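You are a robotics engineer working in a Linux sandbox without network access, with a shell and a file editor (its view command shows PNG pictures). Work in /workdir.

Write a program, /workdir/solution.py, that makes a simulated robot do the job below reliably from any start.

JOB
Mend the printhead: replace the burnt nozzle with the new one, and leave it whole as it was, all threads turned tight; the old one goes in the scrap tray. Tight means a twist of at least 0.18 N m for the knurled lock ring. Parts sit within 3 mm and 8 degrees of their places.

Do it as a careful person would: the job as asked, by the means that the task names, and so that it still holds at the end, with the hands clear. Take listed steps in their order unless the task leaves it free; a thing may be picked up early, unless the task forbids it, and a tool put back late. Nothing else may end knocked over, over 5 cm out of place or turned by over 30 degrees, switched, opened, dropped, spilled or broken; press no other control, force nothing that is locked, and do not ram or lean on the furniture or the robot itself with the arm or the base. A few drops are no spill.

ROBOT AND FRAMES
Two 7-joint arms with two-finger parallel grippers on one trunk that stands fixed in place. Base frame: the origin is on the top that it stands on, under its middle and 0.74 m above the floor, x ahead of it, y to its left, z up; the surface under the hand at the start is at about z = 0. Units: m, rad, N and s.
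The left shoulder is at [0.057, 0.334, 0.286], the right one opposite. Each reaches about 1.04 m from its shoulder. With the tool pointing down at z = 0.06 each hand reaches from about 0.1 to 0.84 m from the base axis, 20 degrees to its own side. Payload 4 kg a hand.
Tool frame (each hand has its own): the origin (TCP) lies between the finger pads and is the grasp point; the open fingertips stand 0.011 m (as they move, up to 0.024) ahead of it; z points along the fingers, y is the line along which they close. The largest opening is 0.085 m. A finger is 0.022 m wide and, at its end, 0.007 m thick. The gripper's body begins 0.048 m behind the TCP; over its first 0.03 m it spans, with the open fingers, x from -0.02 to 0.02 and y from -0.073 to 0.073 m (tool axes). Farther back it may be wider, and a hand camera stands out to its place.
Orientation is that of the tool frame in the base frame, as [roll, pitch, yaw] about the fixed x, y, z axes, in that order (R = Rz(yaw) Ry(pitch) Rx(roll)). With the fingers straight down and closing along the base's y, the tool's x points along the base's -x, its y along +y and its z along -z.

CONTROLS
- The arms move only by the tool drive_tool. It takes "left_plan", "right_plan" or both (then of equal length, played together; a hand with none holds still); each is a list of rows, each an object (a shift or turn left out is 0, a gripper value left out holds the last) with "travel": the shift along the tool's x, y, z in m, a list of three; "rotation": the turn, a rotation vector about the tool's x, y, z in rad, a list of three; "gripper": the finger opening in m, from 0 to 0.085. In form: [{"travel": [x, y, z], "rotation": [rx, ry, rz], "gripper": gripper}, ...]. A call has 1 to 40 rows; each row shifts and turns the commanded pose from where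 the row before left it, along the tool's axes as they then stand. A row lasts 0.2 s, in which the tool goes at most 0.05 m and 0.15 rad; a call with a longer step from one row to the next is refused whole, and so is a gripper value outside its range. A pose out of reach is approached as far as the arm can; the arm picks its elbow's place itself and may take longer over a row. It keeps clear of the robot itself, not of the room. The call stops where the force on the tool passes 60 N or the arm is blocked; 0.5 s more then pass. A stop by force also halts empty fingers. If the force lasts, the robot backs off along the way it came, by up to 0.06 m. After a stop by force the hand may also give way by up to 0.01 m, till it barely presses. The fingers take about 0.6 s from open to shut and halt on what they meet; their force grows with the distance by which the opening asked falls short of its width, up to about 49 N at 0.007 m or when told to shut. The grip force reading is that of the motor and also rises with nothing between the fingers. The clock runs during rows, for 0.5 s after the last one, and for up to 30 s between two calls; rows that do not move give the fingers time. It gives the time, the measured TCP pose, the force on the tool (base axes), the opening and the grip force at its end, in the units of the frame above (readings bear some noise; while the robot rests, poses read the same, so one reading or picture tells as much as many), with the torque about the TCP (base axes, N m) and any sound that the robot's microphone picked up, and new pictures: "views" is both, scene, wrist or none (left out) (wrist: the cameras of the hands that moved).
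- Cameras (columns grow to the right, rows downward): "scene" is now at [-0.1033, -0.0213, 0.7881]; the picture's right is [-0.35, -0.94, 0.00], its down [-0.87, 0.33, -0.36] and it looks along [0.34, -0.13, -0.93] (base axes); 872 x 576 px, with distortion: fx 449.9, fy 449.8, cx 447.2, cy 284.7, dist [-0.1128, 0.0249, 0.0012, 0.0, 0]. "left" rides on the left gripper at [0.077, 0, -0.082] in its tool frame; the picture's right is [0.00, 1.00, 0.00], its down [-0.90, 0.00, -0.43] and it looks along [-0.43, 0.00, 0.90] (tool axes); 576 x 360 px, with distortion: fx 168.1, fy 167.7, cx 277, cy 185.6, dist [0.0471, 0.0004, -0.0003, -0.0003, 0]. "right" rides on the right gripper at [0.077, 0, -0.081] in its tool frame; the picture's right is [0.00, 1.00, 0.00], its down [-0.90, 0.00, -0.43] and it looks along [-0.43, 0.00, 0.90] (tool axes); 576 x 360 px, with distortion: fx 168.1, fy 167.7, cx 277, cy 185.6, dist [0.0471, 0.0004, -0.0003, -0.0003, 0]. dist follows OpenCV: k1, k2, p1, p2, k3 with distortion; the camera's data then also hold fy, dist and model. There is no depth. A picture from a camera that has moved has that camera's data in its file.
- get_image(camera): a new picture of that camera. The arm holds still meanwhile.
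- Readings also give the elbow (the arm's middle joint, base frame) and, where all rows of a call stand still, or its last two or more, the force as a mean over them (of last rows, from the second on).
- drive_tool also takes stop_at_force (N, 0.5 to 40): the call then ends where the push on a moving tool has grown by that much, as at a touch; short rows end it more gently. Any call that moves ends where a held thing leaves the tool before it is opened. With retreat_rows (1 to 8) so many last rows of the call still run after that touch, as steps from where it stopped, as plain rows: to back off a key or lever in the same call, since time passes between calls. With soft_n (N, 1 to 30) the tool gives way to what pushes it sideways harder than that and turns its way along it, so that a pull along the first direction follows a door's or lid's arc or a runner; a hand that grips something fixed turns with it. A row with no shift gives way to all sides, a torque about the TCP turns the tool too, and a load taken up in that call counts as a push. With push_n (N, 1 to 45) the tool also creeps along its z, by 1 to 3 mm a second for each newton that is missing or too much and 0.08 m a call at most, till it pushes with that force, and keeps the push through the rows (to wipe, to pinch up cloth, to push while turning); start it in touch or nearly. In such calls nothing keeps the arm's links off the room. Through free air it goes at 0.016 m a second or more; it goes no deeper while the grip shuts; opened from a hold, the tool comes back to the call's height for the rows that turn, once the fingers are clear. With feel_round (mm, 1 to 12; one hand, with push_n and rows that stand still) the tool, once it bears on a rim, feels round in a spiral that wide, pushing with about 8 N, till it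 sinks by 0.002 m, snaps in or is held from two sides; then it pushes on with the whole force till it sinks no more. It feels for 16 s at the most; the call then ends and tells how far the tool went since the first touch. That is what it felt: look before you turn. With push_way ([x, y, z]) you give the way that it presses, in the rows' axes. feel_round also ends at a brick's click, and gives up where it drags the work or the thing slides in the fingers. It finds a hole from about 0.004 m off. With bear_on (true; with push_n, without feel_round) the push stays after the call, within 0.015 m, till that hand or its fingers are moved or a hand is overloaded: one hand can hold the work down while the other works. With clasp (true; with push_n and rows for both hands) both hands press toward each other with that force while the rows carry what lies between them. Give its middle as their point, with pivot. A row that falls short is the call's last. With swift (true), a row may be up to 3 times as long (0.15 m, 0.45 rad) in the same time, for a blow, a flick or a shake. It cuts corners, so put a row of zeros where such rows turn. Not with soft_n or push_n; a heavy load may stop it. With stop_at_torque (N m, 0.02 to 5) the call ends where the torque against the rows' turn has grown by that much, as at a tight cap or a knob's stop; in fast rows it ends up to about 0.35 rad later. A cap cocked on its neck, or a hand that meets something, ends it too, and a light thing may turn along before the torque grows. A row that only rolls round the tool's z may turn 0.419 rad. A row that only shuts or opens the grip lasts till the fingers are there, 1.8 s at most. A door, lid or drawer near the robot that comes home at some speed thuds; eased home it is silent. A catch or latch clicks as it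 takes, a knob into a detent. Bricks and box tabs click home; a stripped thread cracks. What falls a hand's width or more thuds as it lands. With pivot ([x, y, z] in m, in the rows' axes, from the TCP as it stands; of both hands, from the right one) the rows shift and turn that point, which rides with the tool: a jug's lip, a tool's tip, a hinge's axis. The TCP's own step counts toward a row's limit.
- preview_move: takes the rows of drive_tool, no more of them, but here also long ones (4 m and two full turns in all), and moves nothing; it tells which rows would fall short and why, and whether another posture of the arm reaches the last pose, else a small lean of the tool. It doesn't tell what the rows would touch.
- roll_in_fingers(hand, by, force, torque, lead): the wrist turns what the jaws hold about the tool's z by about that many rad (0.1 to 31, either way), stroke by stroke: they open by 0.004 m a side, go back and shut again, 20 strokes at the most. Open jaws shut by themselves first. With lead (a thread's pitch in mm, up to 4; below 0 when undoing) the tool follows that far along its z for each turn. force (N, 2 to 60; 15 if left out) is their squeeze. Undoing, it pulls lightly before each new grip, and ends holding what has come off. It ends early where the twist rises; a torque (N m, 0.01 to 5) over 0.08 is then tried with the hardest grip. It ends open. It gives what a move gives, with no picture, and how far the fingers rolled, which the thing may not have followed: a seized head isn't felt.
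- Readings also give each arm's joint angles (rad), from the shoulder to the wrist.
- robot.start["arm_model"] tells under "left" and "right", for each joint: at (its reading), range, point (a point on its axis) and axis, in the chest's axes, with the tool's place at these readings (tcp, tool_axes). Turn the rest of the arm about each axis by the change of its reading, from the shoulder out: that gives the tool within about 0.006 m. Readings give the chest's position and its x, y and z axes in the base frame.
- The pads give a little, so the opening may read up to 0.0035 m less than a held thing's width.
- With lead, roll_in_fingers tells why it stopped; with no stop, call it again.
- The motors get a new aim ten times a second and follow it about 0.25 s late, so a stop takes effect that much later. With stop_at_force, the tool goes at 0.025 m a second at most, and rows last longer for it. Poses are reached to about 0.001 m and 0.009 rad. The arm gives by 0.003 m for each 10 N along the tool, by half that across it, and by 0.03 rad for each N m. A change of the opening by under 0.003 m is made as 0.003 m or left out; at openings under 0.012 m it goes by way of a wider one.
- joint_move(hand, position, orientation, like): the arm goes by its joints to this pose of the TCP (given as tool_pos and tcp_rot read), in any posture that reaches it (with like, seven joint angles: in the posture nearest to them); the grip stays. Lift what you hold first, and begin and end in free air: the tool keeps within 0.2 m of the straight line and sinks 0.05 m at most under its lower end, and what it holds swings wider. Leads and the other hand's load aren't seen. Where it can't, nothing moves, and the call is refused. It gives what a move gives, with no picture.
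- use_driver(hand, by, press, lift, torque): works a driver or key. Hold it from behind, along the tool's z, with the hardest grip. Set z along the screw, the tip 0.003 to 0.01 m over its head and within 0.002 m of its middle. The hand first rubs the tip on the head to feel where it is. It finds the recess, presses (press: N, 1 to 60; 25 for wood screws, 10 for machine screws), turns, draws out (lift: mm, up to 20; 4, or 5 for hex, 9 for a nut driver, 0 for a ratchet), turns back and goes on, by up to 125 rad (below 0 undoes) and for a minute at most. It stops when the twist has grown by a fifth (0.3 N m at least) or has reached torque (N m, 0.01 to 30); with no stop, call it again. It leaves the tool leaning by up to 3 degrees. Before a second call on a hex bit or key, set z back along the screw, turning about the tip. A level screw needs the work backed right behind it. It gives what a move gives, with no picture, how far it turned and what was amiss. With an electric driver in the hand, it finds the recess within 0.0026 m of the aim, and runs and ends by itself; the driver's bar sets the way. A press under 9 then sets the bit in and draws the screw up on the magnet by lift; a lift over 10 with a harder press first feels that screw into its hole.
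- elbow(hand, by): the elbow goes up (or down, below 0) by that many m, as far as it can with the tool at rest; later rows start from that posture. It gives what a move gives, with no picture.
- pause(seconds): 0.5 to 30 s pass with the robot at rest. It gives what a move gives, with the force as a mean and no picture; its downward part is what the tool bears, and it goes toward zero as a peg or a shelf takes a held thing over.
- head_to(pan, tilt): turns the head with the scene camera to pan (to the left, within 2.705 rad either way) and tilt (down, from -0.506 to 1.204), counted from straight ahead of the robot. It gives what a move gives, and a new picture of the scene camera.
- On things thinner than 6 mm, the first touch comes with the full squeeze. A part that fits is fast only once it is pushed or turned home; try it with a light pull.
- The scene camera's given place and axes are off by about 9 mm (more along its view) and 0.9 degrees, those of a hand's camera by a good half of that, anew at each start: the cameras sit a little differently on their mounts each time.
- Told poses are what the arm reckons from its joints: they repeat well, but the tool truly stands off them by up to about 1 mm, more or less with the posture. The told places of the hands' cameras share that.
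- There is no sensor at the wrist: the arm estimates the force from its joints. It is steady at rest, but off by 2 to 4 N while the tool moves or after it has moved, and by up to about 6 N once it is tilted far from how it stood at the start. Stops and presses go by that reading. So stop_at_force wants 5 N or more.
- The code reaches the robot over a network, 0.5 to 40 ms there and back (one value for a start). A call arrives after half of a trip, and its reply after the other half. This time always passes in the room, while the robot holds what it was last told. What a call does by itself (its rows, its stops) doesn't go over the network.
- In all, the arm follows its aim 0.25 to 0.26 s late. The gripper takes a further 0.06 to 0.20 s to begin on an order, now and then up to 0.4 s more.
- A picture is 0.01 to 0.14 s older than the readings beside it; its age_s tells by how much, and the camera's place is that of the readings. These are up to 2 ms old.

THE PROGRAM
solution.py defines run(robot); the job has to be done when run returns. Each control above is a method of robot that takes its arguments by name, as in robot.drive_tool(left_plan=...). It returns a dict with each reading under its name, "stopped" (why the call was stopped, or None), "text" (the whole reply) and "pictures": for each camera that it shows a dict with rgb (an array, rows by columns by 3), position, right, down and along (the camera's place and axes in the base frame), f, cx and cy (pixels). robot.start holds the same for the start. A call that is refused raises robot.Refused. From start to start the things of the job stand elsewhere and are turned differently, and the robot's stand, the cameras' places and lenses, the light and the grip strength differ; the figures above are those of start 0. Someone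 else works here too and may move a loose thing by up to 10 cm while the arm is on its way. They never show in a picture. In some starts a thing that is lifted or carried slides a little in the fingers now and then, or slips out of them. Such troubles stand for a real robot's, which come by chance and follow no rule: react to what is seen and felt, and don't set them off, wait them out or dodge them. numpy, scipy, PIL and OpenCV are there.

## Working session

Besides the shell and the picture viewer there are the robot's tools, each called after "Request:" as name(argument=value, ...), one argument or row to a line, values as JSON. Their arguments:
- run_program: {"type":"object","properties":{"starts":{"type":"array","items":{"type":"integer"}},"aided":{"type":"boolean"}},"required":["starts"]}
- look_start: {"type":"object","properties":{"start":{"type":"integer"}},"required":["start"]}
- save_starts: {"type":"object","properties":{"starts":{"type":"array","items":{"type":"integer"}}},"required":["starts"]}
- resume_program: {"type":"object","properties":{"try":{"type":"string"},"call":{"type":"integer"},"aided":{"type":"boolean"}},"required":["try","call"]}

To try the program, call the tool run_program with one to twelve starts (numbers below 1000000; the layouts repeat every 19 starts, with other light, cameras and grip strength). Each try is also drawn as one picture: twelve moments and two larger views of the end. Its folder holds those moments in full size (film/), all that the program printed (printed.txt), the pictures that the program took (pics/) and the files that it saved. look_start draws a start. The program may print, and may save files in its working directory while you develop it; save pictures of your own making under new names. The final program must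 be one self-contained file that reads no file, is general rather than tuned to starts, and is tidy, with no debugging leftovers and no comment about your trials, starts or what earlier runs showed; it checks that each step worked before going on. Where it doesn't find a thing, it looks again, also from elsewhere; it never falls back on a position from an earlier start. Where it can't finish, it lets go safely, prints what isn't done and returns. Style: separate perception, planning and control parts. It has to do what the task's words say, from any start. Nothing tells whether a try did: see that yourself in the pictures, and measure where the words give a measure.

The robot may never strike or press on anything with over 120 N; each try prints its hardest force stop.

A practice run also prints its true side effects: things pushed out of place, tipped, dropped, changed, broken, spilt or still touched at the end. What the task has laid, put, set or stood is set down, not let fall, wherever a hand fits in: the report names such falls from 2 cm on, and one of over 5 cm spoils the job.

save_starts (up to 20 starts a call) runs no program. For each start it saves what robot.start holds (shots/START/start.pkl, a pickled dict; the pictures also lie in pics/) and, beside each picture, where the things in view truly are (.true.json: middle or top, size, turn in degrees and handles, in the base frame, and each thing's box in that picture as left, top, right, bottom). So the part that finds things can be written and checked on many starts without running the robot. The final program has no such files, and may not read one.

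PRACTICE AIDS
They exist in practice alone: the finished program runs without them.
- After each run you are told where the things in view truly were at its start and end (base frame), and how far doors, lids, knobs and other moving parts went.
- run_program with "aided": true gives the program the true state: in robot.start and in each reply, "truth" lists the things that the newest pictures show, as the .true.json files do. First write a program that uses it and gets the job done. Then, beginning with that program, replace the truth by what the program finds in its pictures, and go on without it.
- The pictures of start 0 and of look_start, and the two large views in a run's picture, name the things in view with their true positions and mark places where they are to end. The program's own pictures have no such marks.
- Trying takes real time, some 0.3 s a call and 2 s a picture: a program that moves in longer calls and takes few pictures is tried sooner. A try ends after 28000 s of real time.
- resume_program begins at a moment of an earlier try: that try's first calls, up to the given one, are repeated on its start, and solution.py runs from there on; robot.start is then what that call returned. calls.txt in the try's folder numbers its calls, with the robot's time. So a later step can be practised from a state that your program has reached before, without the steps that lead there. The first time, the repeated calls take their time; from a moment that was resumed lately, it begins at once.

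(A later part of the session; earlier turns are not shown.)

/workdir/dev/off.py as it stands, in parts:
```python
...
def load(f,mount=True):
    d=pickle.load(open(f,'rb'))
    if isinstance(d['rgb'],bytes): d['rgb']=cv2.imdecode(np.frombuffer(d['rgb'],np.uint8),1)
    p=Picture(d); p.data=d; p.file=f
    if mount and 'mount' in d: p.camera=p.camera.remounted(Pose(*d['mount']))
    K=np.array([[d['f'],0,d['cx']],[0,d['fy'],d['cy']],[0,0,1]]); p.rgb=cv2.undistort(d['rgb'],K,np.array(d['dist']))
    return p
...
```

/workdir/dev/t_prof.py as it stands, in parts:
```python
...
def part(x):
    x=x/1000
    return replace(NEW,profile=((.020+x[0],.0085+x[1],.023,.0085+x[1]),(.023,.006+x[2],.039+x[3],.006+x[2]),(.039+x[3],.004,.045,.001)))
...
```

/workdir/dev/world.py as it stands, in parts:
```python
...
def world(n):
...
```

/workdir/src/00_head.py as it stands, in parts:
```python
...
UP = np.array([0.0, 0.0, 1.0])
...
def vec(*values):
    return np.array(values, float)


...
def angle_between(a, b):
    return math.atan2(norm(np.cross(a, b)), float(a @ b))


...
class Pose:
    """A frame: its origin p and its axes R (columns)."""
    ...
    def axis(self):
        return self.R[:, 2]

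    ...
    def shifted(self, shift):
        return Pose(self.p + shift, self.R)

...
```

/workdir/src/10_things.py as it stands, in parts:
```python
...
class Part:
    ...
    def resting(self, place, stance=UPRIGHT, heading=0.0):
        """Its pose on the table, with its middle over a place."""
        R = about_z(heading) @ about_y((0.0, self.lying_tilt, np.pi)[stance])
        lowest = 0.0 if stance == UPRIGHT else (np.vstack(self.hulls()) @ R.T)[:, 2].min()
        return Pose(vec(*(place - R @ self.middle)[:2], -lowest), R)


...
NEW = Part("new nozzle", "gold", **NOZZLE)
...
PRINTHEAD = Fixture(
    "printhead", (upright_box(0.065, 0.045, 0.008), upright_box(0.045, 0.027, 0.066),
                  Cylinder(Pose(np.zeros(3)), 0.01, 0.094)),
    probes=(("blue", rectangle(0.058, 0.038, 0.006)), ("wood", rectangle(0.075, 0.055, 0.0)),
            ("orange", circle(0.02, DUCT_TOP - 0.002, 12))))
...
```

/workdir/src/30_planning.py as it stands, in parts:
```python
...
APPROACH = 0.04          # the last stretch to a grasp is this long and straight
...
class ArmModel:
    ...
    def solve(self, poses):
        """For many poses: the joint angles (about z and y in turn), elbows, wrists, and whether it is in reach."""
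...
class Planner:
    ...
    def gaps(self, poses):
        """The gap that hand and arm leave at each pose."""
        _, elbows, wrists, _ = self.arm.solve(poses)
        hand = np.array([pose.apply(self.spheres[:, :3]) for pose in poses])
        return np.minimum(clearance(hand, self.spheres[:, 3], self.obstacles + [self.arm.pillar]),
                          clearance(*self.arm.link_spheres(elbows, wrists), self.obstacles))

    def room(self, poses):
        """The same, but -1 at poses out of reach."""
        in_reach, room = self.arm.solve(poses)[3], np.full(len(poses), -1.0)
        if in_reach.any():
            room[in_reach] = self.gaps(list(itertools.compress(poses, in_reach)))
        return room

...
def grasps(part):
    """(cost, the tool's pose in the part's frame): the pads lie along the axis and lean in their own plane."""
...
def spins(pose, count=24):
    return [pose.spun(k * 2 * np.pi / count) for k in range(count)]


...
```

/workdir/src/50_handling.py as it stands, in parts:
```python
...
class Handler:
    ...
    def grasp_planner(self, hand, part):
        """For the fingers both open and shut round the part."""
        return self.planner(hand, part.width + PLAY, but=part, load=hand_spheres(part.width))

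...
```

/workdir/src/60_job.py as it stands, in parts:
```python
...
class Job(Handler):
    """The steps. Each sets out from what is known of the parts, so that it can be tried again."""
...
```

```bash
cd /workdir && cat src/40_control.py src/60_job.py
```

```text
# ============================================================================
# Control
# ============================================================================


class Rig:
    """The robot, with its newest readings."""

    def __init__(self, robot):
        self.robot, self.readings = robot, robot.start
        self.sounds = []
        self.hands = {name: Hand(self, name) for name in HANDS}

    def call(self, control, **arguments):
        try:
            reply = getattr(self.robot, control)(**arguments)
        except self.robot.Refused as refusal:
            raise Trouble(f"{control} was refused: {refusal}") from refusal
        if "left_tool_pos" in reply:
            self.readings = reply
        self.sounds += [line for line in reply["text"].splitlines() if line.startswith("heard")]
        return reply

    def heard(self, sound):
        return any(sound in line for line in self.sounds)

    def look(self, pan):
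        return Picture(self.call("head_to", pan=pan, tilt=1.2)["pictures"]["scene"])

    def other(self, hand):
        return next(h for h in self.hands.values() if h is not hand)


class Hand:
    """One arm with its gripper. `aim` is the pose that it was last told."""

    def __init__(self, rig, name):
        self.rig, self.name = rig, name
        self.arm = ArmModel(rig.readings["arm_model"][name], rig.readings["chest position"])
        self.aim = self.pose
        self.mount = Pose(np.zeros(3))

    def look(self):
        picture = Picture(self.rig.call("get_image", camera=self.name)["pictures"][self.name])
        picture.camera = picture.camera.remounted(self.mount)
        return picture

    def _reading(self, key):
        return self.rig.readings[f"{self.name}_{key}"]

    @property
    def pose(self):
        return Pose(np.array(self._reading("tool_pos")),
                    Rotation.from_euler("xyz", self._reading("tcp_rot")).as_matrix())

    @property
    def force(self):
        return np.array(self._reading("contact_force"))

    @property
    def opening(self):
        return self._reading("grip_width")

    @property
    def angles(self):
        return np.array(self._reading("joint angles"))

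    @property
    def twist(self):
        return self.arm.twist(self.aim)

    @property
    def at_rest(self):
        return norm(self.pose.p - self.arm.rest.p) < 0.01

    def _rows(self, poses, step):
        rows, here = [], self.aim
        for pose in poses:
            for there in straight(here, pose, step, 0.14):
                rows.append(({"travel": (here.R.T @ (there.p - here.p)).tolist(),
                              "rotation": turn_vector(here.R.T @ there.R).tolist()}, there))
                here = there
        return rows

    def _drive(self, rows, **options):
        return self.rig.call("drive_tool", **{f"{self.name}_plan": rows}, **options)

    def follow(self, poses, step=0.04, **options):
        """Drive through the poses. Returns why the move ended early, or None."""
        rows = self._rows(poses, step)
        for first in range(0, len(rows), 40):
            batch = rows[first:first + 40]
            reply = self._drive([row for row, _ in batch], **options)
            short = "out of reach" in reply["text"]
            if reply["stopped"] or short:
                self.aim = self.pose
                return reply["stopped"] or "out of reach"
            self.aim = batch[-1][1]
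        return None

    def move(self, poses, step=0.04):
        """Drive through free air."""
        stopped = self.follow(poses, step)
        if stopped:
            raise Trouble(f"the {self.name} hand did not get there: {stopped}")

    def settle(self, goal):
        """Go to a pose nearby, taking out on the way what the arm falls short of its aim."""
        if norm(goal.p - self.aim.p) > 0.008:
            self.move([goal.shifted(0.004 * unit(self.aim.p - goal.p))], 0.015)
        self.aim = Pose(self.pose.p, self.aim.R)
        self.move([goal], 0.004)

    def withdraw(self, distance):
        """Go straight back with empty fingers, which may still be taken for holding something."""
        goal = self.aim.shifted(-distance * self.aim.axis)
        if self.follow([goal], 0.015):
            self.follow([goal], 0.015)

    def feel(self, shift, force=6.0, step=0.004):
        """Shift till something is touched. Returns whether it was."""
        stopped = self.follow([self.aim.shifted(shift)], step, stop_at_force=force)
        if stopped == "out of reach":
            raise Trouble(f"the {self.name} hand is at the end of its reach")
        return stopped is not None

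    def press(self, direction, force, rows=5, **options):
        """Push with a steady force from where the tool is."""
        way = (self.pose.R.T @ direction).tolist()
        reply = self._drive([{}] * rows, push_n=force, push_way=way, **options)
        self.aim = self.pose
        return reply

    def jump(self, goal):
        """Go by the joints to the pose, in the posture that the plans use."""
        self.rig.call("joint_move", hand=self.name, position=goal.p.tolist(),
                      orientation=Rotation.from_matrix(goal.R).as_euler("xyz").tolist(),
                      like=self.arm.posture(goal).tolist())
        self.aim = goal if norm(self.pose.p - goal.p) < 0.003 else self.pose

    def raise_elbow(self):
        elbow = self.arm.solve([self.pose])[1][0]
        if norm(elbow - np.array(self._reading("elbow"))) > 0.06:
            self.rig.call("elbow", hand=self.name, by=0.3)

    def set_opening(self, opening):
        if abs(opening - self.opening) > 0.003:
            self._drive([{"gripper": float(np.clip(opening, 0.0, 0.085))}])

    def roll(self, angle, **options):
        """Turn what is between the fingers. Returns the robot's report."""
        reply = self.rig.call("roll_in_fingers", hand=self.name, by=angle, **options)
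        self.aim = self.pose
        return reply


# ============================================================================
# The job
# ============================================================================

PITCH = 1.0              # of the lock ring's thread, mm
THREAD = 0.003           # the ring comes off this far above its seat
TORQUE = 0.4             # N m, well over what counts as tight
STRADDLE = 0.024         # the opening at which the fingers pass the nozzle and meet the duct's top
ATTEMPTS = 8


class Job(Handler):
    """The steps. Each sets out from what is known of the parts, so that it can be tried again."""

    def __init__(self, robot):
        super().__init__(robot)
        self.ring_turn = 0.0    # how far the ring has been screwed on since it came off

    def is_on(self, part):
        """Whether the part is on the printhead. The burnt nozzle hardly shows there, and is felt for instead."""
        if not self.was_on(part) or part in self.unsure and part is not BURNT:
            self.locate(part)
        return self.was_on(part)

    def was_on(self, part):
        return part in self.bench.parts and self.bench.is_mounted(self.bench.parts[part])

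    def seat_goals(self, part, hand):
        return spins(self.seat(part, hand), 1 if part is DUCT else 24)

    def find_new_nozzle(self):
        self.locate(NEW)

    def take_duct_off(self):
        if self.is_on(DUCT):
            self.take(DUCT, partial(self.spot_goals, DUCT))
            self.set_aside()

    def ring_tool(self, hand, twist):
        return hand.arm.outward(self.seat(RING, hand).p + UP * (THREAD + RING.reach + tips_ahead(RING.width)), twist)

    def working_hand(self, room):
        """A hand for which room(hand) is above zero. The shoulder farther from the printhead leaves the arm freer."""
        able = [hand for hand in self.hands if room(hand).min() > 0.001]
        if not able:
            raise Trouble("no hand has room to work over the printhead")
        return max(able, key=lambda hand: norm((hand.arm.shoulder - self.axes[hand])[:2]))

    def turn_ring(self, way, **options):
        """Roll the ring on (1) or off (-1) till the robot tells of a stop. Returns the hand and that stop."""
        hand = self.working_hand(lambda hand: self.grasp_planner(hand, RING).room(
            [self.ring_tool(hand, twist) for twist in np.linspace(-2.4, 2.4, 17)]))
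        first = self.ring_tool(hand, 2.0 * way)
        self.reach_round(hand, RING, first)
        for _ in range(9):
            reply = hand.roll(4.0 * way, lead=PITCH * way, **options)
            self.ring_turn += reply["fingers rolled"]
            if reply["stopped"]:
                return hand, reply["stopped"]
            if hand.opening < RING.width:
                raise Trouble(f"the fingers are not on the {RING.name}")
            hand.move([self.ring_tool(hand, twist) for twist in np.linspace(hand.twist, 2.0 * way, 9)])
            hand.settle(first)
        raise Trouble(f"the {RING.name} turns without end")

    def take_ring_off(self):
        if self.is_on(RING):
            hand, stop = self.turn_ring(-1, force=30)
            load = Load(hand, RING, Pose(vec(0, 0, RING.reach + tips_ahead(RING.width)), FINGERS_DOWN))
            if "come off" not in stop or not load.held:
                raise Trouble(f"the {RING.name} didn't come off: {stop}")
            self.ring_turn = 0.0
            self.lift(load, RING.depth - THREAD)
            self.set_aside()

    def scrap_burnt_nozzle(self):
        if not self.is_on(BURNT) and self.bench.is_in_tray(BURNT, self.bench.parts[BURNT]):
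            return
        self.take(BURNT, lambda hand: self.bench.tray_goals())
        hand = self.load.hand
        for _ in range(3):
            goal, tray = self.hover(self.bench.tray_goals(), 0.035), self.bench.fixtures[TRAY]
            self.note_fixtures([hand.look()], [TRAY])
            if norm(self.bench.fixtures[TRAY].p - tray.p) < 0.008:
                break
        if self.lower(goal, 0.03) > 0.008:
            raise Trouble(f"the {BURNT.name} met something over the {TRAY.name}")
        self.let_go()
        if not self.bench.is_in_tray(BURNT, self.locate(BURNT)):
            raise Trouble(f"the {BURNT.name} doesn't lie in the {TRAY.name}")

    def put_on(self, part, slack):
        """Take the part and lower it onto the printhead, to within `slack` of its seat."""
        self.take(part, partial(self.seat_goals, part))
        hand = self.load.hand
        goal = self.hover(self.seat_goals(part, hand), part.depth + 0.008)
        if self.lower(goal, part.depth) > slack:
            hand.press(-UP, 10, feel_round=4)
            self.check_held()
            log('FELT', np.round((self.load.pose.p - goal.p) * 1000, 1))  #DBG
            if self.load.pose.p[2] - goal.p[2] > slack:
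                raise Trouble(f"the {part.name} doesn't go down to its seat")
        self.let_go()
        self.confirm_seat(hand, part)

    def confirm_seat(self, hand, part):
        self.check_place(hand, part, self.seat(part, hand), 0.005)
        self.bench.parts[part] = self.bench.seat(part)
        self.unsure.discard(part)

    def put_new_nozzle_in(self):
        if not self.is_on(NEW):
            self.put_on(NEW, 0.005)

    def screw_ring_on(self):
        if not self.is_on(RING):
            self.ring_turn = 0.0
            self.put_on(RING, THREAD + 0.003)
        hand, stop = self.turn_ring(1, force=15, torque=TORQUE)
        hand.withdraw(APPROACH)
        log('TIGHT', stop, self.ring_turn)  #DBG
        if "torque asked for" not in stop:
            raise Trouble(f"the {RING.name} isn't tight: {stop}")
        self.confirm_seat(hand, RING)
        if self.ring_turn < 0.7 * 2 * np.pi * THREAD * 1000 / PITCH:
            self.take_ring_off()
            raise Trouble(f"the {RING.name} jammed before the end of its thread")

    def press_tool(self, hand):
        """The pose in which the fingertips stand on the duct's top, on either side of the nozzle."""
        return hand.arm.outward(self.axes[hand] + UP * (DUCT_TOP + tips_ahead(STRADDLE)))

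    def put_duct_on(self):
        if not self.is_on(DUCT):
            self.rig.sounds.clear()
            self.put_on(DUCT, 0.005)
        hand = self.working_hand(lambda hand: self.planner(hand, STRADDLE, but=DUCT).room([self.press_tool(hand)]))
        self.unsure.add(DUCT)
        self.travel(hand, self.press_tool(hand).shifted(0.025 * UP))
        hand.set_opening(STRADDLE)
        hand.settle(self.press_tool(hand).shifted(0.008 * UP))
        hand.feel(-0.012 * UP, 8, 0.003)
        hand.press(-UP, 45, rows=8)
        hand.withdraw(APPROACH)
        if not self.rig.heard("snap"):
            raise Trouble(f"the {DUCT.name} didn't snap home")
        self.confirm_seat(hand, DUCT)

    def clear_hands(self):
        for hand in self.hands:
            self.park(hand)

    def attempt(self, step):
        """Do a step, setting things right and trying again after each trouble."""
        for tries in range(ATTEMPTS):
            try:
                if tries:
                    self.recover()
                return step()
            except Trouble as trouble:
                print(f"Trouble: {trouble}.")
                log('TROUBLE', trouble)  #DBG
                if self.attempted:
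                    self.shunned.append(self.attempted)
        raise Trouble("it failed too often")

    def give_up(self):
        """Leave nothing in the fingers, and take the hands clear."""
        for step in (self.recover, self.unload, self.clear_hands):
            with contextlib.suppress(Trouble):
                step()


def run(robot):
    job = Job(robot)
    steps = [("find the printhead", job.survey),
             ("find the new nozzle", job.find_new_nozzle),
             ("take the fan duct off", job.take_duct_off),
             ("unscrew the lock ring", job.take_ring_off),
             ("put the burnt nozzle in the scrap tray", job.scrap_burnt_nozzle),
             ("put the new nozzle in", job.put_new_nozzle_in),
             ("screw the lock ring tight", job.screw_ring_on),
             ("press the fan duct home", job.put_duct_on),
             ("take the hands clear", job.clear_hands)]
    for index, (_, step) in enumerate(steps):
        log('STEP', _)  #DBG
        try:
            job.attempt(step)
        except Trouble:
            job.give_up()
            print("Not done: " + "; ".join(name for name, _ in steps[index:]) + ".")
            return
    print("Done.")
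```

```bash
cd /workdir && cat src/20_perception.py
```

```text
# ============================================================================
# Perception
# ============================================================================


def ramp(values, zero, one):
    return np.clip((values - zero) / (one - zero), 0, 1)


def disc(size):
    return cv2.getStructuringElement(cv2.MORPH_ELLIPSE, (size, size))


@dataclass
class Camera:
    """A pinhole camera. Its pose's axes are the picture's right, its down and the view."""
    pose: Pose
    focal: np.ndarray
    centre: np.ndarray

    def project(self, points):
        local = (points - self.pose.p) @ self.pose.R
        return local[..., :2] / np.maximum(local[..., 2:], 0.005) * self.focal + self.centre

    def onto_level(self, pixels, height):
        flat = (np.asarray(pixels) - self.centre) / self.focal
        rays = np.concatenate([flat, np.ones_like(flat[..., :1])], -1) @ self.pose.R.T
        return self.pose.p + rays * (height - self.pose.p[2]) / np.minimum(rays[..., 2:], -1e-3)

    def remounted(self, correction):
        return Camera(self.pose @ correction, self.focal, self.centre)


class Picture:
    """An undistorted picture, and how far each of its pixels is of each colour.

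    Colours are taken against that of the table, which removes the light's cast and strength."""

    def __init__(self, data):
        axes = np.stack([data["right"], data["down"], data["along"]], 1)
        self.camera = Camera(Pose(np.array(data["position"]), Rotation.from_matrix(axes).as_matrix()),
                             vec(data["f"], data.get("fy", data["f"])), vec(data["cx"], data["cy"]))
        (fx, fy), (cx, cy) = self.camera.focal, self.camera.centre
        matrix = np.array([[fx, 0, cx], [0, fy, cy], [0, 0, 1]])
        rgb = np.asarray(data["rgb"], np.float32)
        self.size = rgb.shape[1::-1]
        maps = cv2.initUndistortRectifyMap(matrix, np.array(data.get("dist", np.zeros(5))), None, matrix,
                                           self.size, cv2.CV_32FC1)
        undistorted = cv2.GaussianBlur(cv2.remap(rgb, *maps, cv2.INTER_LINEAR), (0, 0), 0.5)
        self._classify((undistorted + 4) / (self._table_colour(rgb) + 4))

    @staticmethod
    def _table_colour(rgb):
        pixels = rgb[::4, ::4].reshape(-1, 3)
        r, g, b = pixels.T
        wooden = (r > 30) & (r < 252) & (g > 0.66 * r) & (g < 1.08 * r) & (b > 0.42 * g) & (b < 0.84 * g)
        return np.median(pixels[wooden], 0) if wooden.mean() > 0.03 else np.float32(255)

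    def _classify(self, rgb):
        redness, yellowness = np.log(rgb[..., 0] / rgb[..., 1]), np.log(rgb[..., 1] / rgb[..., 2])
        self.brightness, self.yellowness = rgb.max(-1), yellowness
        seen = ramp(self.brightness, 0.12, 0.22)
        plain = ramp(np.abs(redness), 0.4, 0.2)
        wood = seen * ramp(np.abs(redness), 0.3, 0.15) * ramp(yellowness, -0.3, -0.18) * ramp(yellowness, 0.5, 0.2)
        grey = plain * ramp(yellowness, -0.18, -0.3) * ramp(yellowness, -0.65, -0.5)
        dark = ramp(self.brightness, 0.5, 0.33) * ramp(np.abs(redness), 0.6, 0.4)
        brown = dark * ramp(cv2.GaussianBlur(redness, (0, 0), 1.0), 0.04, 0.12)
        self.hidden = self._reaching_the_border(dark - brown > 0.4)
        brown = cv2.morphologyEx(brown * ramp(yellowness, 1.6, 1.0), cv2.MORPH_OPEN, np.ones((3, 3)))
        gold = seen * ramp(yellowness, 0.2, 0.5) * ramp(redness, 0.6, 0.42) * ramp(redness, -0.3, -0.15)
        gleam = ramp(cv2.morphologyEx(self.brightness, cv2.MORPH_TOPHAT, disc(9)), 0.12, 0.3)
        gold = np.maximum(gold, cv2.dilate(gold, disc(9)) * gleam * ramp(self.brightness, 1.05, 1.25))
        gold = cv2.morphologyEx(gold, cv2.MORPH_CLOSE, disc(5))
        self.colours = {
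            "wood": np.minimum(wood, 1 - np.maximum(gold, dark)),
            "grey": grey * ramp(self.brightness, 0.4, 0.6),
            "brown": brown,
            "gold": gold,
            "orange": seen * ramp(redness - 0.25 * yellowness.clip(-0.4, 1), 0.15, 0.4) * ramp(redness, 1.3, 1.0),
            "red": seen * ramp(redness, 0.2, 0.55) * ramp(yellowness - 0.2 * redness, 0.2, -0.05),
            "teal": seen * ramp(redness, -0.3, -0.6) * ramp(yellowness, -0.6, -0.48),
            "blue": seen * ramp(redness, -0.22, -0.4) * ramp(yellowness, -0.48, -0.62),
        }

    @staticmethod
    def _reaching_the_border(mask):
        """The gripper, which hides what is behind it, is dark and reaches the picture's border."""
        labels = cv2.connectedComponents(mask.astype(np.uint8))[1]
        border = np.unique(np.r_[labels[0], labels[-1], labels[:, 0], labels[:, -1]])
        return cv2.dilate(np.isin(labels, border[border > 0]).astype(np.uint8), np.ones((3, 3))) > 0

    def without(self, colour, clouds):
        """The picture with a colour blanked out where these sets of points show."""
        blank = np.zeros(self.hidden.shape, np.uint8)
        for points in clouds:
            points = points[(points - self.camera.pose.p) @ self.camera.pose.axis > 0.01]
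            if len(points) > 2:
                cv2.fillConvexPoly(blank, cv2.convexHull(self.camera.project(points).astype(np.int32)), 1)
        picture = copy.copy(self)
        picture.colours = {**self.colours, colour: self.colours[colour] * (1 - blank)}
        picture.hidden = self.hidden | (blank > 0) & (self.colours[colour] > 0.2)
        return picture

    def sample(self, layer, points):
        """A layer's values where the points show; zero outside the picture."""
        pixels = self.camera.project(points).astype(np.float32)
        return cv2.remap(np.asarray(layer, np.float32), pixels.reshape(len(pixels), -1, 2).clip(-9, 9999), None,
                         cv2.INTER_LINEAR).reshape(pixels.shape[:-1])


# ---- Outlines ---------------------------------------------------------------

def coverage(outlines, pixels, softness):
    """How far each pixel lies within the convex hulls of these sets of picture points."""
    depth = np.full(len(pixels), -np.inf)
    for outline in outlines:
        hull = outline[cv2.convexHull(outline.astype(np.float32), returnPoints=False)[:, 0]]
        inward = unit((np.roll(hull, -1, 0) - hull)[:, ::-1] * (-1, 1))
        depth = np.maximum(depth, (pixels @ inward.T - (hull * inward).sum(1)).min(1))
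    return 0.5 + 0.5 * np.tanh(depth / (2 * softness))


class Patch:
    """The pixels of one picture round the place where a thing is thought to be."""

    def __init__(self, picture, thing, centre, margin):
        self.camera, self.hulls = picture.camera, thing.hulls()
        spread = np.linalg.norm(np.vstack(self.hulls) - thing.middle, axis=1).max() + margin
        corners = self.camera.project(centre + circle(1.1 * spread, 0, 12) @ self.camera.pose.R.T)
        low, high = np.clip([corners.min(0), corners.max(0)], 0, picture.size).astype(int)
        self.stride = max(1, int((high - low).max()) // 45)
        window = np.s_[low[1]:high[1]:self.stride, low[0]:high[0]:self.stride]
        self.pixels = np.mgrid[window][::-1].reshape(2, -1).T.astype(float)
        self.shown = picture.colours[thing.colour][window].ravel()
        telling = (self.shown + picture.colours["wood"][window].ravel()).clip(0.3, 1)
        self.weights = telling * np.maximum(~picture.hidden[window].ravel(), self.shown)

    def drawn(self, pose):
        outlines = [self.camera.project(pose.apply(hull)) for hull in self.hulls]
        return coverage(outlines, self.pixels, 0.45 * self.stride)

    def misfit(self, pose):
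        return self.weights * (self.drawn(pose) - self.shown)

    def overlap(self, pose):
        drawn = self.drawn(pose)
        return vec(self.weights @ np.minimum(drawn, self.shown), self.weights @ np.maximum(drawn, self.shown),
                   drawn.sum())


@dataclass
class Sighting:
    pose: Pose
    agreement: float     # the share of outline and colour that coincide


SLIDE = np.eye(6)[:2]
SLIDE_AND_TURN = np.eye(6)[[0, 1, 5]]
ANY_WAY = np.eye(6)


def fit_outline(thing, pictures, guess, freedoms, margin=0.008):
    """Move the thing's outline onto its colour. Freedoms are rows of (shift, turn) in base axes."""
    centre = guess.apply(thing.middle)
    patches = [patch for patch in (Patch(p, thing, centre, margin) for p in pictures) if len(patch.pixels)]
    if not patches:
        return Sighting(guess, 0.0)

    def moved(amounts):
        motion = amounts @ freedoms
        R = turn(motion[3:] * 0.05) @ guess.R
        return Pose(centre + motion[:3] * 0.001 - R @ thing.middle, R)

    def misfit(amounts):
        return np.concatenate([*(patch.misfit(moved(amounts)) for patch in patches), 0.05 * amounts])

    def slopes(amounts):
        here = misfit(amounts)
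        return np.stack([(misfit(amounts + step) - here) / 0.05 for step in 0.05 * np.eye(len(amounts))], 1)

    pose = moved(least_squares(misfit, np.zeros(len(freedoms)), slopes, x_scale=2.0, ftol=1e-4, max_nfev=25).x)
    both, either, drawn = sum(patch.overlap(pose) for patch in patches)
    return Sighting(pose, both / max(either, 0.5 * drawn, 1e-6))


def best_of(sightings):
    return max(sightings, key=lambda sighting: sighting.agreement)


def blobs(picture, thing):
    """The middles of patches of the thing's colour and size, likeliest first."""
    mask = (picture.colours[thing.colour] > 0.5).astype(np.uint8)
    _, _, stats, centres = cv2.connectedComponentsWithStats(mask)
    camera, points, found = picture.camera, np.vstack(thing.hulls()) - thing.middle, []
    for area, pixel in zip(stats[1:, cv2.CC_STAT_AREA], centres[1:]):
        if area >= 6:
            outline = camera.project(camera.onto_level(pixel, thing.middle[2]) + points).astype(np.float32)
            size = area / max(cv2.contourArea(cv2.convexHull(outline)), 1e-3)
            if 0.15 < size < 7:
                found.append((abs(math.log(size)), pixel))
    return [pixel for _, pixel in sorted(found, key=lambda entry: entry[0])]


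def triangulate(cameras, pixels):
    rays = [unit(camera.onto_level(pixel, -1.0) - camera.pose.p) for camera, pixel in zip(cameras, pixels)]
    across = [np.eye(3) - np.outer(ray, ray) for ray in rays]
    return np.linalg.lstsq(sum(across), sum(a @ camera.pose.p for a, camera in zip(across, cameras)), rcond=None)[0]


def meeting_points(part, pictures, near):
    """The points that show the part's colour in several pictures: first those seen in all, and near a place."""
    seen = [(picture.camera, pixel) for picture in pictures for pixel in blobs(picture, part)[:5]]
    found = []
    for (one, first), (other, second) in itertools.combinations(seen, 2):
        point = triangulate((one, other), (first, second))
        support = [camera for camera, pixel in seen if norm(camera.project(point) - pixel) < 7]
        if one is not other and len(support) > 1 and -0.01 < point[2] < 0.15:
            found.append((norm(point - near) - 0.1 * len(support), point))
    points = []
    for _, point in sorted(found, key=lambda entry: entry[0]):
        if all(norm(point - other) > 0.015 for other in points):
            points.append(point)
    return points


def looks_like_top(part, picture, face):
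    """Above zero if this end of a hollow part is its top, and below if it is its dark, wide mouth."""
    if part is DUCT:
        return 1 if find_marks(picture, face) else -1
    hole, mouth = part.bores
    within, rim = (picture.sample(picture.brightness, face.apply(circle(radius, 0, 48)))
                   for radius in ((hole + mouth) / 2, (mouth + part.radius) / 2))
    log('      end', round(np.percentile(within, 20) / (np.median(rim) + 1e-3), 2))  #DBG
    return np.percentile(within, 20) / (np.median(rim) + 1e-3) - 0.8


def right_way_round(part, pictures, pose):
    """Above zero if the part's ends are as the pose has them, and below if they are the other way round."""
    evidence = 0.0
    for picture, (end, sign) in itertools.product(pictures, ((pose, -1), (pose @ part.reversal, 1))):
        if part.bores:
            facing = unit(end.p - picture.camera.pose.p) @ end.axis
            log('      facing', sign, round(facing, 2)) if facing > 0.2 else 0  #DBG
            evidence += sign * facing * looks_like_top(part, picture, end) if facing > 0.2 else 0
        else:
            # A nozzle's steel stem is less yellow than what it lies on.
            stem = end.apply(np.linspace(0.003, 0.013, 8)[:, None] * UP)
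            evidence += sign * picture.sample(picture.yellowness, stem).mean()
    return evidence


def find_pose(part, pictures, place):
    """The part's pose, however it stands or lies, with its middle near a place."""
    turns = [np.eye(3)] + [about_z(k * np.pi / 6) @ about_y(part.lying_tilt) for k in range(12)]
    upright, *lying = [Pose(place - R @ part.middle, R) for R in turns]
    patches = [Patch(picture, part, place, 0.004) for picture in pictures]
    lying.sort(key=lambda pose: sum((patch.misfit(pose) ** 2).sum() for patch in patches))
    free = best_of(fit_outline(part, pictures, guess, ANY_WAY) for guess in [upright] + lying[:3])
    if free.pose.tilt > 0.75 * np.pi or free.pose.tilt > np.pi / 4 and right_way_round(part, pictures, free.pose) < 0:
        free = fit_outline(part, pictures, free.pose @ part.reversal, ANY_WAY)
    middle, axis = free.pose.apply(part.middle), free.pose.axis
    heading = math.atan2(axis[1], axis[0])
    standing = free.pose.tilt < np.pi / 4
    if standing:
        rest = fit_outline(part, pictures, part.resting(middle), SLIDE)
    else:
        rest = fit_outline(part, pictures, part.resting(middle, LYING, heading), SLIDE_AND_TURN)
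    log('   pose', part.name, 'free', np.round(middle, 4), round(math.degrees(free.pose.tilt), 1), round(free.agreement, 3), 'rest', np.round(rest.pose.apply(part.middle), 4), round(rest.agreement, 3))  #DBG
    if norm(rest.pose.apply(part.middle) - middle) < 0.0035 and rest.agreement > free.agreement - 0.1:
        found = rest
    else:
        found = Sighting(Pose(free.pose.p, about_z(heading) @ about_y(free.pose.tilt)), free.agreement)
    if standing and part.bores and right_way_round(part, pictures, found.pose) < 0:
        found.pose = found.pose @ part.reversal
    return found


# ---- Fixtures ---------------------------------------------------------------

def probe_scores(fixture, pictures, places, yaw):
    """How well the pictures show the fixture at each place (0 to 1)."""
    scores = []
    for colour, probes in fixture.probes:
        points = places[:, None] + probes @ about_z(yaw).T
        shown = sum(p.sample(p.colours[colour], points).mean(1) for p in pictures)
        in_view = sum(p.sample(~p.hidden, points).mean(1) for p in pictures)
        scores.append(shown / np.maximum(in_view, 0.6))
    return np.prod(scores, 0) ** (1 / len(scores))


def grid(centre, reach, step):
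    offsets = np.arange(-reach, reach + step / 2, step)
    return np.array([(centre[0] + x, centre[1] + y, 0) for x in offsets for y in offsets])


def find_by_probes(fixture, pictures, around, reach):
    places, yaws = grid(around, reach, 0.011), np.arange(*fixture.yaws, 0.09)
    scores = np.array([probe_scores(fixture, pictures, places, yaw) for yaw in yaws])
    yaw, place = np.unravel_index(scores.argmax(), scores.shape)
    places, yaws = grid(places[place], 0.016, 0.002), yaws[yaw] + np.linspace(-0.12, 0.12, 17)
    scores = np.array([probe_scores(fixture, pictures, places, yaw) for yaw in yaws])
    weights = np.maximum(scores - 0.93 * scores.max(), 0) + 1e-12
    pose = Pose(np.average(places, 0, weights.sum(0)), about_z(np.average(yaws, 0, weights.sum(1))))
    return Sighting(pose, scores.max())


def find_by_outline(fixture, pictures, around, reach):
    places = [picture.camera.onto_level(pixel, fixture.middle[2]) - fixture.middle
              for picture in pictures for pixel in blobs(picture, fixture)[:2]]
    places = np.array([place for place in places if np.abs(place - around)[:2].max() < reach] or [around])
    place = places[np.linalg.norm(places - places[:, None], axis=2).sum(1).argmin()]
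    return best_of(fit_outline(fixture, pictures, Pose(place, about_z(yaw)), SLIDE_AND_TURN, 0.015)
                   for yaw in (0.0, np.pi / 3, -np.pi / 3))


def find_fixture(fixture, pictures, around, reach, agreement=0.6):
    """The fixture's pose within reach of a place, or None."""
    sighting = (find_by_probes if fixture.probes else find_by_outline)(fixture, pictures, around, reach)
    log('   fixture', fixture.name, len(pictures), round(sighting.agreement, 2), np.round(sighting.pose.p[:2], 3))  #DBG
    return sighting.pose if sighting.agreement > agreement else None


# ---- The duct's marks, and the hands' cameras -------------------------------

def find_marks(picture, face):
    """The pose of the wheel of dark marks on the duct's top, in a plane and near its origin, or None."""
    wheel = np.vstack([circle(radius, 0, 6 * DUCT_MARKS) for radius in (0.0135, 0.015, 0.0165)])
    wave = np.exp(1j * DUCT_MARKS * np.arctan2(wheel[:, 1], wheel[:, 0])) / len(wheel)
    darkness, middle = -np.log(picture.brightness + 0.1), np.zeros(3)
    for reach, step in ((0.006, 0.0006), (0.0006, 0.00005)):
        places = grid(middle, reach, step)
        response = picture.sample(darkness, face.apply(places[:, None] + wheel)) @ wave
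        best = np.abs(response).argmax()
        middle = places[best]
    log('      wheel', round(abs(response[best]), 3))  #DBG
    if abs(response[best]) < 0.07:
        return None
    return face @ Pose(middle, about_z(np.angle(response[best]) / DUCT_MARKS))


def with_duct_turn(picture, pose, known, marks_turn):
    """The upright duct's pose with its turn: that which its marks allow and lies nearest to the last known."""
    last = math.atan2(known.R[1, 0], known.R[0, 0])
    marks = find_marks(picture, Pose(pose.apply(UP * DUCT.length)))
    seen = turn_vector(marks.R @ marks_turn.T)[2] if marks else last
    log('   marks', bool(marks), round(math.degrees(last), 1), round(math.degrees(wrap((seen - last) * DUCT_MARKS) / DUCT_MARKS), 1))  #DBG
    return Pose(pose.p, about_z(last + wrap((seen - last) * DUCT_MARKS) / DUCT_MARKS))


def calibrate(cameras, pixels, around):
    """From told cameras and the pixels of the duct's top: their true mount, the printhead's axis and the error."""
    def mount(x):
        return Pose(x[:3] * 0.004, turn(x[3:6] * 0.007))

    def errors(x):
        places = [camera.remounted(mount(x)).onto_level(pixel, DUCT_TOP) for camera, pixel in zip(cameras, pixels)]
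        return np.r_[x[:6], (np.array(places) - around)[:, :2].ravel() * 1000 - np.tile(x[6:], len(places))]

    weights = np.r_[np.ones(6), np.full(2 * len(cameras), 3.0)]
    x = least_squares(lambda x: weights * errors(x), np.zeros(8)).x
    return mount(x), vec(*(around[:2] + x[6:] / 1000), 0), np.abs(errors(x)[6:]).max() / 1000
```

```bash
cd /workdir && cat dev/t_lie.py dev/world.py dev/t_plan.py dev/dbg.py dev/tail.py build.sh dev/sub.py dev/S dev/L
```

```text
# t_lie.py seed part stance: how many moves bring a randomly dropped part to its goal
exec(open('/workdir/dev/world.py').read())
exec(open('src/40_control.py').read()+open('src/50_handling.py').read()+open('src/60_job.py').read())
def log(*a): pass
rng=np.random.default_rng(int(sys.argv[1])); part={'new':NEW,'ring':RING,'duct':DUCT,'burnt':BURNT}[sys.argv[2]]; stance=int(sys.argv[3])
class Robot: pass
res=[]; T0=time.time()
for n in list(range(19))*int(sys.argv[4]):
    arms,b,T=world(n); head=b.fixtures[PRINTHEAD].p
    r=Robot(); r.start=pickle.load(open(f'shots/{n}/start.pkl','rb')); job=Job(r); job.bench=b; job.axes={h:head for h in job.hands}
    b.parts={}
    while True:
        c=head+vec(rng.uniform(-.25,.2),rng.uniform(-.25,.25),0); pose=part.resting(c,stance,rng.uniform(-3.2,3.2))
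        if clearance(pose.apply(np.vstack(part.hulls()+[np.zeros(3)]))[None],0.,b.obstacles()+[a.pillar for a in arms.values()])[0]>0.004: break
    b.parts[part]=pose; goals=(lambda h:b.tray_goals()) if part is BURNT else partial(job.seat_goals,part); steps=[]
    gap=clearance(pose.apply(np.vstack(part.hulls()))[None],0.,b.obstacles(part))[0]
    views=max(len(viewpoints(job.planner(h,0.06),b.surface_over(pose.apply(part.middle),part),3,0.065)) for h in job.hands)
    try:
        for k in range(6):
            way,hand,grasp=job.plan_move(part,goals); steps.append(round(math.degrees(angle_between(grasp.axis,-UP))))
            if way is goals: break
            b.parts[part]=choose_goal(job.grasp_planner(hand,part),grasp.inverse(),way(hand))[1]
            if part.bores and b.parts[part].stance==UPRIGHT: b.parts[part]=Pose(b.parts[part].p)
        else: steps.append('LOOP')
    except Trouble: steps.append('STUCK')
    if isinstance(steps[-1],str) or views<2: print('  ',n,np.round(c-head,3)[:2],np.round(c,2)[:2],np.round(pose.axis,1),'gap',round(gap,3),steps,'views',views)
    res.append(steps)
print(sys.argv[2:],sum(isinstance(s[-1],str) for s in res),'of',len(res),np.bincount([len(s) for s in res]),round((time.time()-T0)/len(res),1))
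exec(open('/workdir/dev/off.py').read())
import json
NAMES={NEW:'new nozzle'}
def world(n):
    st=pickle.load(open(f'shots/{n}/start.pkl','rb'))
    arms={h:ArmModel(st['arm_model'][h],st['chest position']) for h in HANDS}
    T={}
    for f in glob.glob(f'shots/{n}/**/*.true.json',recursive=True):
        d=json.load(open(f)); d=d['things'] if isinstance(d,dict) else d
        for t in d:
            if 'centre' in t: T[t['name']]=t
    b=Bench()
    flat=lambda t:Pose(vec(*t['centre'][:2],0),about_z(math.radians(t['yaw'])))
    b.fixtures[PRINTHEAD]=flat(T['fan duct']); b.fixtures[TRAY]=flat(T['scrap tray'])
    if 'nozzle holder' in T: b.fixtures[HOLDER]=flat(T['nozzle holder'])
    l=flat(T['printhead leaflet']); b.fixtures[LEAFLET]=Pose(l.apply(vec(0,-0.094,0)),l.R)
    b.parts.update({p:b.seat(p) for p in (DUCT,RING,BURNT)})
    b.parts[NEW]=Pose(vec(*T['new nozzle']['centre'])-UP*0.0225)
    class O:
        colours={'wood':None}
        def sample(s,l,pts): return np.ones(pts.shape[:-1])
    b.overview=O()
    return arms,b,T
def planner(arms,b,h,opening,but=None,load=None):
    other=arms['left' if h=='right' else 'right']
    return Planner(arms[h],[TABLE]+b.obstacles(but)+other.resting_bodies(),opening,load)
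exec(open('/workdir/dev/world.py').read())
for n in range(19):
    arms,b,T=world(n); del b.parts[DUCT],b.parts[RING]
    out=[]; t0=time.time()
    for h in HANDS:
        gp=planner(arms,b,h,BURNT.width+PLAY,BURNT,hand_spheres(BURNT.width))
        c,g=choose_grasp(gp,BURNT,b.parts[BURNT],b.tray_goals())
        out.append(f"{h} {c:.2f} {g and round(math.degrees(angle_between(g.axis,-UP)))}")
    t1=time.time(); B=b.parts.pop(BURNT)
    for h in HANDS:
        gp=planner(arms,b,h,NEW.width+PLAY,NEW,hand_spheres(NEW.width))
        c,g=choose_grasp(gp,NEW,b.parts[NEW],spins(B))
        ok=g and planner(arms,b,h,NEW.width+PLAY).path(arms[h].rest,(b.parts[NEW]@g).shifted(-APPROACH*(b.parts[NEW]@g).axis)) is not None
        out.append(f"| new {h} {c:.2f} {g and round(math.degrees(angle_between(g.axis,-UP)))} {ok}")
    print(n,*out,round(t1-t0,1),round(time.time()-t1,1))
import pickle as _pk, traceback as _tb
_LOG=open('log.txt','w')
_S={'n':0,'pics':0,'truth':{},'rig':None,'handler':None}
def log(*a):
    print(*a,file=_LOG,flush=True)
def _short(v):
    return ' '.join(f'{x:.4f}' for x in v)
_NAMES={'new nozzle':'new nozzle','burnt nozzle':'burnt nozzle','lock ring':'knurled lock ring','fan duct':'fan duct'}
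def _truth(r):
    for t in r.get('truth') or []:
        if 'centre' in t: _S['truth'][t['name']]=dict(t,n=_S['n'])
def debug_pose(part,pose,tag='LOCATED'):
    t=_S['truth'].get(_NAMES[part.name]); c=pose.apply(UP*part.length/2)
    log(tag,part.name,_short(c),'tilt',round(math.degrees(pose.tilt),1),'head',round(math.degrees(math.atan2(pose.axis[1],pose.axis[0]))),
        *(('| true',t['centre'],t['tilt'],t['yaw'],'age',_S['n']-t['n'],'err',np.round((c-t['centre'])*1000,1)) if t else ()))
_orig_call=Rig.call
def _call(rig, control, **kw):
    r=_orig_call(rig,control,**kw); _S['n']+=1; _truth(r)
    for cam,d in (r.get('pictures') or {}).items():
        d=dict(d); d['reading']={k:v for k,v in rig.readings.items() if k not in('pictures','truth')}; d['truth']=r.get('truth'); d['cam']=cam
        if cam in rig.hands: d['mount']=(rig.hands[cam].mount.p,rig.hands[cam].mount.R)
        where=[f.name for f in _tb.extract_stack() if f.name not in('_call','look','<listcomp>','<genexpr>','call')][-1]
        ld=_S['handler'] and _S['handler'].load
        if ld: d['hold']=(ld.part.name,ld.hold.p,ld.hold.R)
        d['rgb']=cv2.imencode('.png',d['rgb'])[1].tobytes()
        _pk.dump(d,open(f"{_S['n']:03d}_{where}.pkl",'wb'))
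    if control=='roll_in_fingers' and not _S.get('keys'): _S['keys']=1; log('KEYS',[k for k in r if not k.startswith(('left','right'))])
    if control in ('get_image',): log(f"  #{_S['n']} picture {kw['camera']} {where}"); return r
    extra=[l for l in r['text'].split('\n') if not l.startswith(('left_','right_','chest','head','time','left joints','right joints'))]
    h=kw.get('hand') or ('left' if 'left_plan' in kw else 'right' if 'right_plan' in kw else None)
    opts={k:(np.round(v,3).tolist() if not isinstance(v,(str,bool)) else v) for k,v in kw.items() if not k.endswith('_plan') and k not in('hand','like','orientation','position')}
    if h and h+'_tool_pos' in r:
        ld=_S['handler'] and _S['handler'].load; held=''
        t=ld and _S['truth'].get(_NAMES[ld.part.name])
        if t and t['n']==_S['n']:
            tool=ld.hand.pose; held=f"HOLDERR {np.round((tool.inverse().apply(t['centre'])-ld.hold.apply(UP*ld.part.length/2))*1000,1)} tilt {t['tilt']}/{math.degrees(ld.pose.tilt):.0f}"
        log(f"  #{_S['n']} {r['time']} {control[:5]} {h[0]} n{len(kw.get(h+'_plan',[]))} {opts or ''} p {_short(r[h+'_tool_pos'])} r {r[h+'_tcp_rot']} F {r[h+'_contact_force']} w {r[h+'_grip_width']} g {r[h+'_grasp_force']} q7 {r[h+'_joint angles'][6]}",held, str([e.replace('the force on the tool changed by as much as was asked','TOUCH').split('; the commanded')[0] for e in extra])[:300] if extra else '')
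    return r
Rig.call=_call
_orig_init=Handler.__init__
def _init(self,robot):
    _truth(robot.start); _orig_init(self,robot); _S['handler']=self
Handler.__init__=_init
def debug_fixtures(bench):
    for f,n in ((TRAY,'scrap tray'),(HOLDER,'nozzle holder'),(LEAFLET,'printhead leaflet'),(PRINTHEAD,'fan duct')):
        q=bench.fixtures.get(f); t=_S['truth'].get(n)
        if q and t:
            c=np.array(t['centre'])
            if f is LEAFLET: c=c+about_z(math.radians(t['yaw']))@vec(0,-0.094,0)
            log('FIXTURE',n,np.round((q.p-c)[:2]*1000,1),round(math.degrees(wrap((math.atan2(q.R[1,0],q.R[0,0])-math.radians(t['yaw']))*2)/2)))
        else: log('FIXTURE',n,bool(q),bool(t))
_run=run
def run(robot):
    try: _run(robot)
    except Exception as e:
        log(_tb.format_exc()); print('EXC',repr(e)[:150])
    h=_S['handler']
    if h.rig.readings.get('truth') is not None:
        debug_fixtures(h.bench); h.rig.look(0.0)
        log('END',{n:(t['centre'],t['tilt'],t['yaw'],_S['n']-t['n']) for n,t in _S['truth'].items()})
#!/bin/bash
# dev build: build.sh [extra tail file]
cd /workdir; cat src/[0-9]*.py dev/dbg.py ${1:-dev/tail.py} > solution.py; cd /tmp && python3 -c "exec(open('/workdir/solution.py').read())" && python3 -m pyflakes /workdir/solution.py 2>/dev/null
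true
def sub(p,a,b):
    p='/workdir/src/'+[f for f in __import__('os').listdir('/workdir/src') if f.startswith(p)][0]
    s=open(p).read(); assert s.count(a)==1,(p,s.count(a),a); open(p,'w').write(s.replace(a,b))
#!/bin/bash
# S run [starts]: summary of the logs
cd /workdir; r=$1; shift
for d in $( [ $# -gt 0 ] && for s in $@; do echo runs/${r}_start$s; done || ls -d runs/${r}_start*); do echo "== $d"; grep -E "${P:-^(TROUBLE|NOPATH|FELT|Traceback|.*Error)}" $d/log.txt | cut -c1-${W:-190}; done
#!/bin/bash
# L run start from-pattern [n]: compact log
sed -n "/$3/,\$p" /workdir/runs/$1_start$2/log.txt | grep -v "elbow . n0" | sed -E "s/ r \[[^]]*\]//; s/ q7 [-0-9.]+//; s/\{'stop_at_force': ([0-9.]+)\}/sf\1/; s/  +/ /g; s/stopped in row [0-9]+ \((left|right) hand\): //" | cut -c1-${W:-200} | head -${4:-60}
```

```bash
cd /workdir && cat dev/off.py | head -30; (timeout 550 python3 dev/t_lie.py 1 ring 2 1 > /tmp/a.txt 2>&1 &  timeout 550 python3 dev/t_lie.py 1 new 1 2 > /tmp/b.txt 2>&1; wait); cat /tmp/a.txt /tmp/b.txt
```

```text
import sys,time,pickle,glob,os
os.chdir('/workdir')
def log(*a): print(*a)
exec(''.join(open(f'src/{n}.py').read() for n in ('00_head','10_things','20_perception','30_planning')))
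from PIL import Image
def load(f,mount=True):
    d=pickle.load(open(f,'rb'))
    if isinstance(d['rgb'],bytes): d['rgb']=cv2.imdecode(np.frombuffer(d['rgb'],np.uint8),1)
    p=Picture(d); p.data=d; p.file=f
    if mount and 'mount' in d: p.camera=p.camera.remounted(Pose(*d['mount']))
    K=np.array([[d['f'],0,d['cx']],[0,d['fy'],d['cy']],[0,0,1]]); p.rgb=cv2.undistort(d['rgb'],K,np.array(d['dist']))
    return p
def true(p,name):
    return next((t for t in p.data['truth'] or [] if t['name']==name and 'centre' in t),None)
def crop(p,point,half,scale,pts=(),lines=(),img=None,label=None):
    c=np.round(p.camera.project(point)).astype(int); a=cv2.copyMakeBorder(p.rgb if img is None else img,400,400,400,400,0)
    c=c.clip(-300,np.array(p.size)+300)
    a=cv2.resize(a[c[1]-half+400:c[1]+half+400,c[0]-half+400:c[0]+half+400],None,fx=scale,fy=scale,interpolation=cv2.INTER_CUBIC)
    f=lambda q:np.round(((np.asarray(q)-c+half+0.5)*scale-0.5)*16).astype(np.int32)
    for q in pts: cv2.circle(a,tuple(f(q).tolist()),24,(0,255,0),-1,cv2.LINE_AA,4)
    for l in lines: cv2.polylines(a,[f(cv2.convexHull(l.astype(np.float32))[:,0])],True,(0,255,255),1,cv2.LINE_AA,4)
    cv2.putText(a,label or '/'.join(p.file.split('/')[1:])[4:20],(3,12),0,0.42,(255,0,255),1)
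    return a
def sheet(ims,cols,out='a'):
    ims=ims+[np.zeros_like(ims[0])]*(-len(ims)%cols)
    Image.fromarray(np.vstack([np.hstack(ims[i:i+cols]) for i in range(0,len(ims),cols)])).save(f'pics/{out}.png')
   2 [-0.238  0.127] [0.05 0.19] [ 0.  0. -1.] gap 0.069 [120, 80, 80, 80, 80, 80, 'LOOP'] views 3
   3 [-0.102  0.144] [0.19 0.26] [ 0. -0. -1.] gap 0.043 [135, 120, 120, 120, 120, 120, 'LOOP'] views 3
   5 [-0.124 -0.007] [ 0.17 -0.09] [-0.  0. -1.] gap 0.064 [180, 180, 180, 180, 180, 180, 'LOOP'] views 3
   9 [ 0.017 -0.12 ] [ 0.36 -0.  ] [-0.  0. -1.] gap 0.04 [135, 120, 120, 120, 120, 120, 'LOOP'] views 3
   10 [-0.183  0.16 ] [0.16 0.12] [ 0.  0. -1.] gap 0.122 [120, 120, 60, 60, 120, 120, 'LOOP'] views 3
['ring', '2', '1'] 5 of 19 [ 0  0  0 10  4  0  0  5] 11.2
   4 [-0.158 -0.119] [ 0.08 -0.05] [-0.   1.  -0.1] gap 0.042 ['STUCK'] views 3
   7 [0.1   0.057] [0.29 0.07] [-0.9  0.4 -0.1] gap 0.042 [90, 90, 90, 90, 90, 90, 'LOOP'] views 3
   8 [-0.222  0.071] [0.07 0.04] [-0.6  0.8 -0.1] gap 0.023 ['STUCK'] views 3
   15 [-0.153  0.07 ] [ 0.09 -0.02] [-0.4  0.9 -0.1] gap 0.033 ['STUCK'] views 3
   16 [-0.239  0.087] [0.1  0.05] [-0.9  0.4 -0.1] gap 0.058 ['STUCK'] views 3
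   2 [ 0.061 -0.161] [ 0.35 -0.1 ] [ 0.8 -0.6 -0.1] gap 0.018 ['STUCK'] views 3
   7 [ 0.064 -0.186] [ 0.25 -0.17] [ 0.7 -0.7 -0.1] gap 0.005 ['STUCK'] views 3
   10 [-0.201 -0.148] [ 0.14 -0.18] [ 0.2 -1.  -0.1] gap 0.151 ['STUCK'] views 3
   12 [0.187 0.137] [0.53 0.25] [-0.3  0.9 -0.1] gap 0.011 ['STUCK'] views 0
['new', '1', '2'] 9 of 38 [ 0 35  2  0  0  0  0  1] 1.2
```

```bash
cd /workdir && cat > dev/t_x.py <<'E'
exec(open('/workdir/dev/world.py').read())
exec(open('src/40_control.py').read()+open('src/50_handling.py').read()+open('src/60_job.py').read())
def log(*a): pass
class Robot: pass
def mk(n):
    arms,b,T=world(n); head=b.fixtures[PRINTHEAD].p
    r=Robot(); r.start=pickle.load(open(f'shots/{n}/start.pkl','rb')); job=Job(r); job.bench=b; job.axes={h:head for h in job.hands}
    b.parts={}
    return job,b,head
if __name__=='__main__':
  for n,c,ax in ((10,(0.14,-0.18),(0.2,-1)),(16,(0.1,0.05),(-0.9,0.4)),(7,(0.29,0.07),(-0.9,0.4))):
    job,b,head=mk(n); part=NEW
    pose=part.resting(vec(*c,0),1,math.atan2(ax[1],ax[0])); b.parts[part]=pose
    print(n,'head',head)
    for hand in job.hands:
        pl=job.grasp_planner(hand,part)
        for base,g in grasps(part):
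            for sp in spins(Pose(np.zeros(3))):
                t=pose@sp@g
                if abs(t.R[2,1])<0.05 and t.axis[2]<-0.2 and abs(g.p[0]-[0][0])<1:
                    a,_,_,ok=hand.arm.solve([t]); gap=pl.gaps([t])[0]
                    if gap>0: print('  ',hand.name,round(math.degrees(angle_between(g.axis,-UP))),np.round(t.R[2,0],2),np.round(a[0],2),ok[0],round(gap,4),np.round(pl.room([t.shifted(.05*UP),t.shifted(-APPROACH*t.axis)]),3))
E
python3 dev/t_x.py | awk '!s[$1 $2 $3]++' | head -50; python3 -c "
exec(open('dev/t_x.py').read().split('if __name__')[0])
j,b,h=mk(0); print(j.hands[0].arm.low,j.hands[0].arm.high)"
```

```text
10 head [ 0.34  -0.035  0.   ]
   left 90 -0.14 [-1.41  0.91  0.    1.39 -0.01  0.98 -0.03] True 0.0009 [0.005 0.003]
   left 90 0.14 [-1.41  0.91  0.    1.39 -0.01  0.98  3.11] False 0.0029 [-1. -1.]
   right 90 -0.14 [ 0.84  0.62  0.    2.88  2.89  0.46 -0.69] False 0.0009 [-1. -1.]
   right 90 0.14 [0.84 0.61 0.   2.88 2.88 0.44 2.46] False 0.0029 [-1. -1.]
16 head [ 0.34  -0.035  0.   ]
7 head [0.19  0.015 0.   ]
[-3.00433 -2.04911 -2.95433  0.4     -2.35433  0.3     -2.75433] [3.00433 2.04911 2.95433 2.47073 2.35433 1.96204 2.75433]
```

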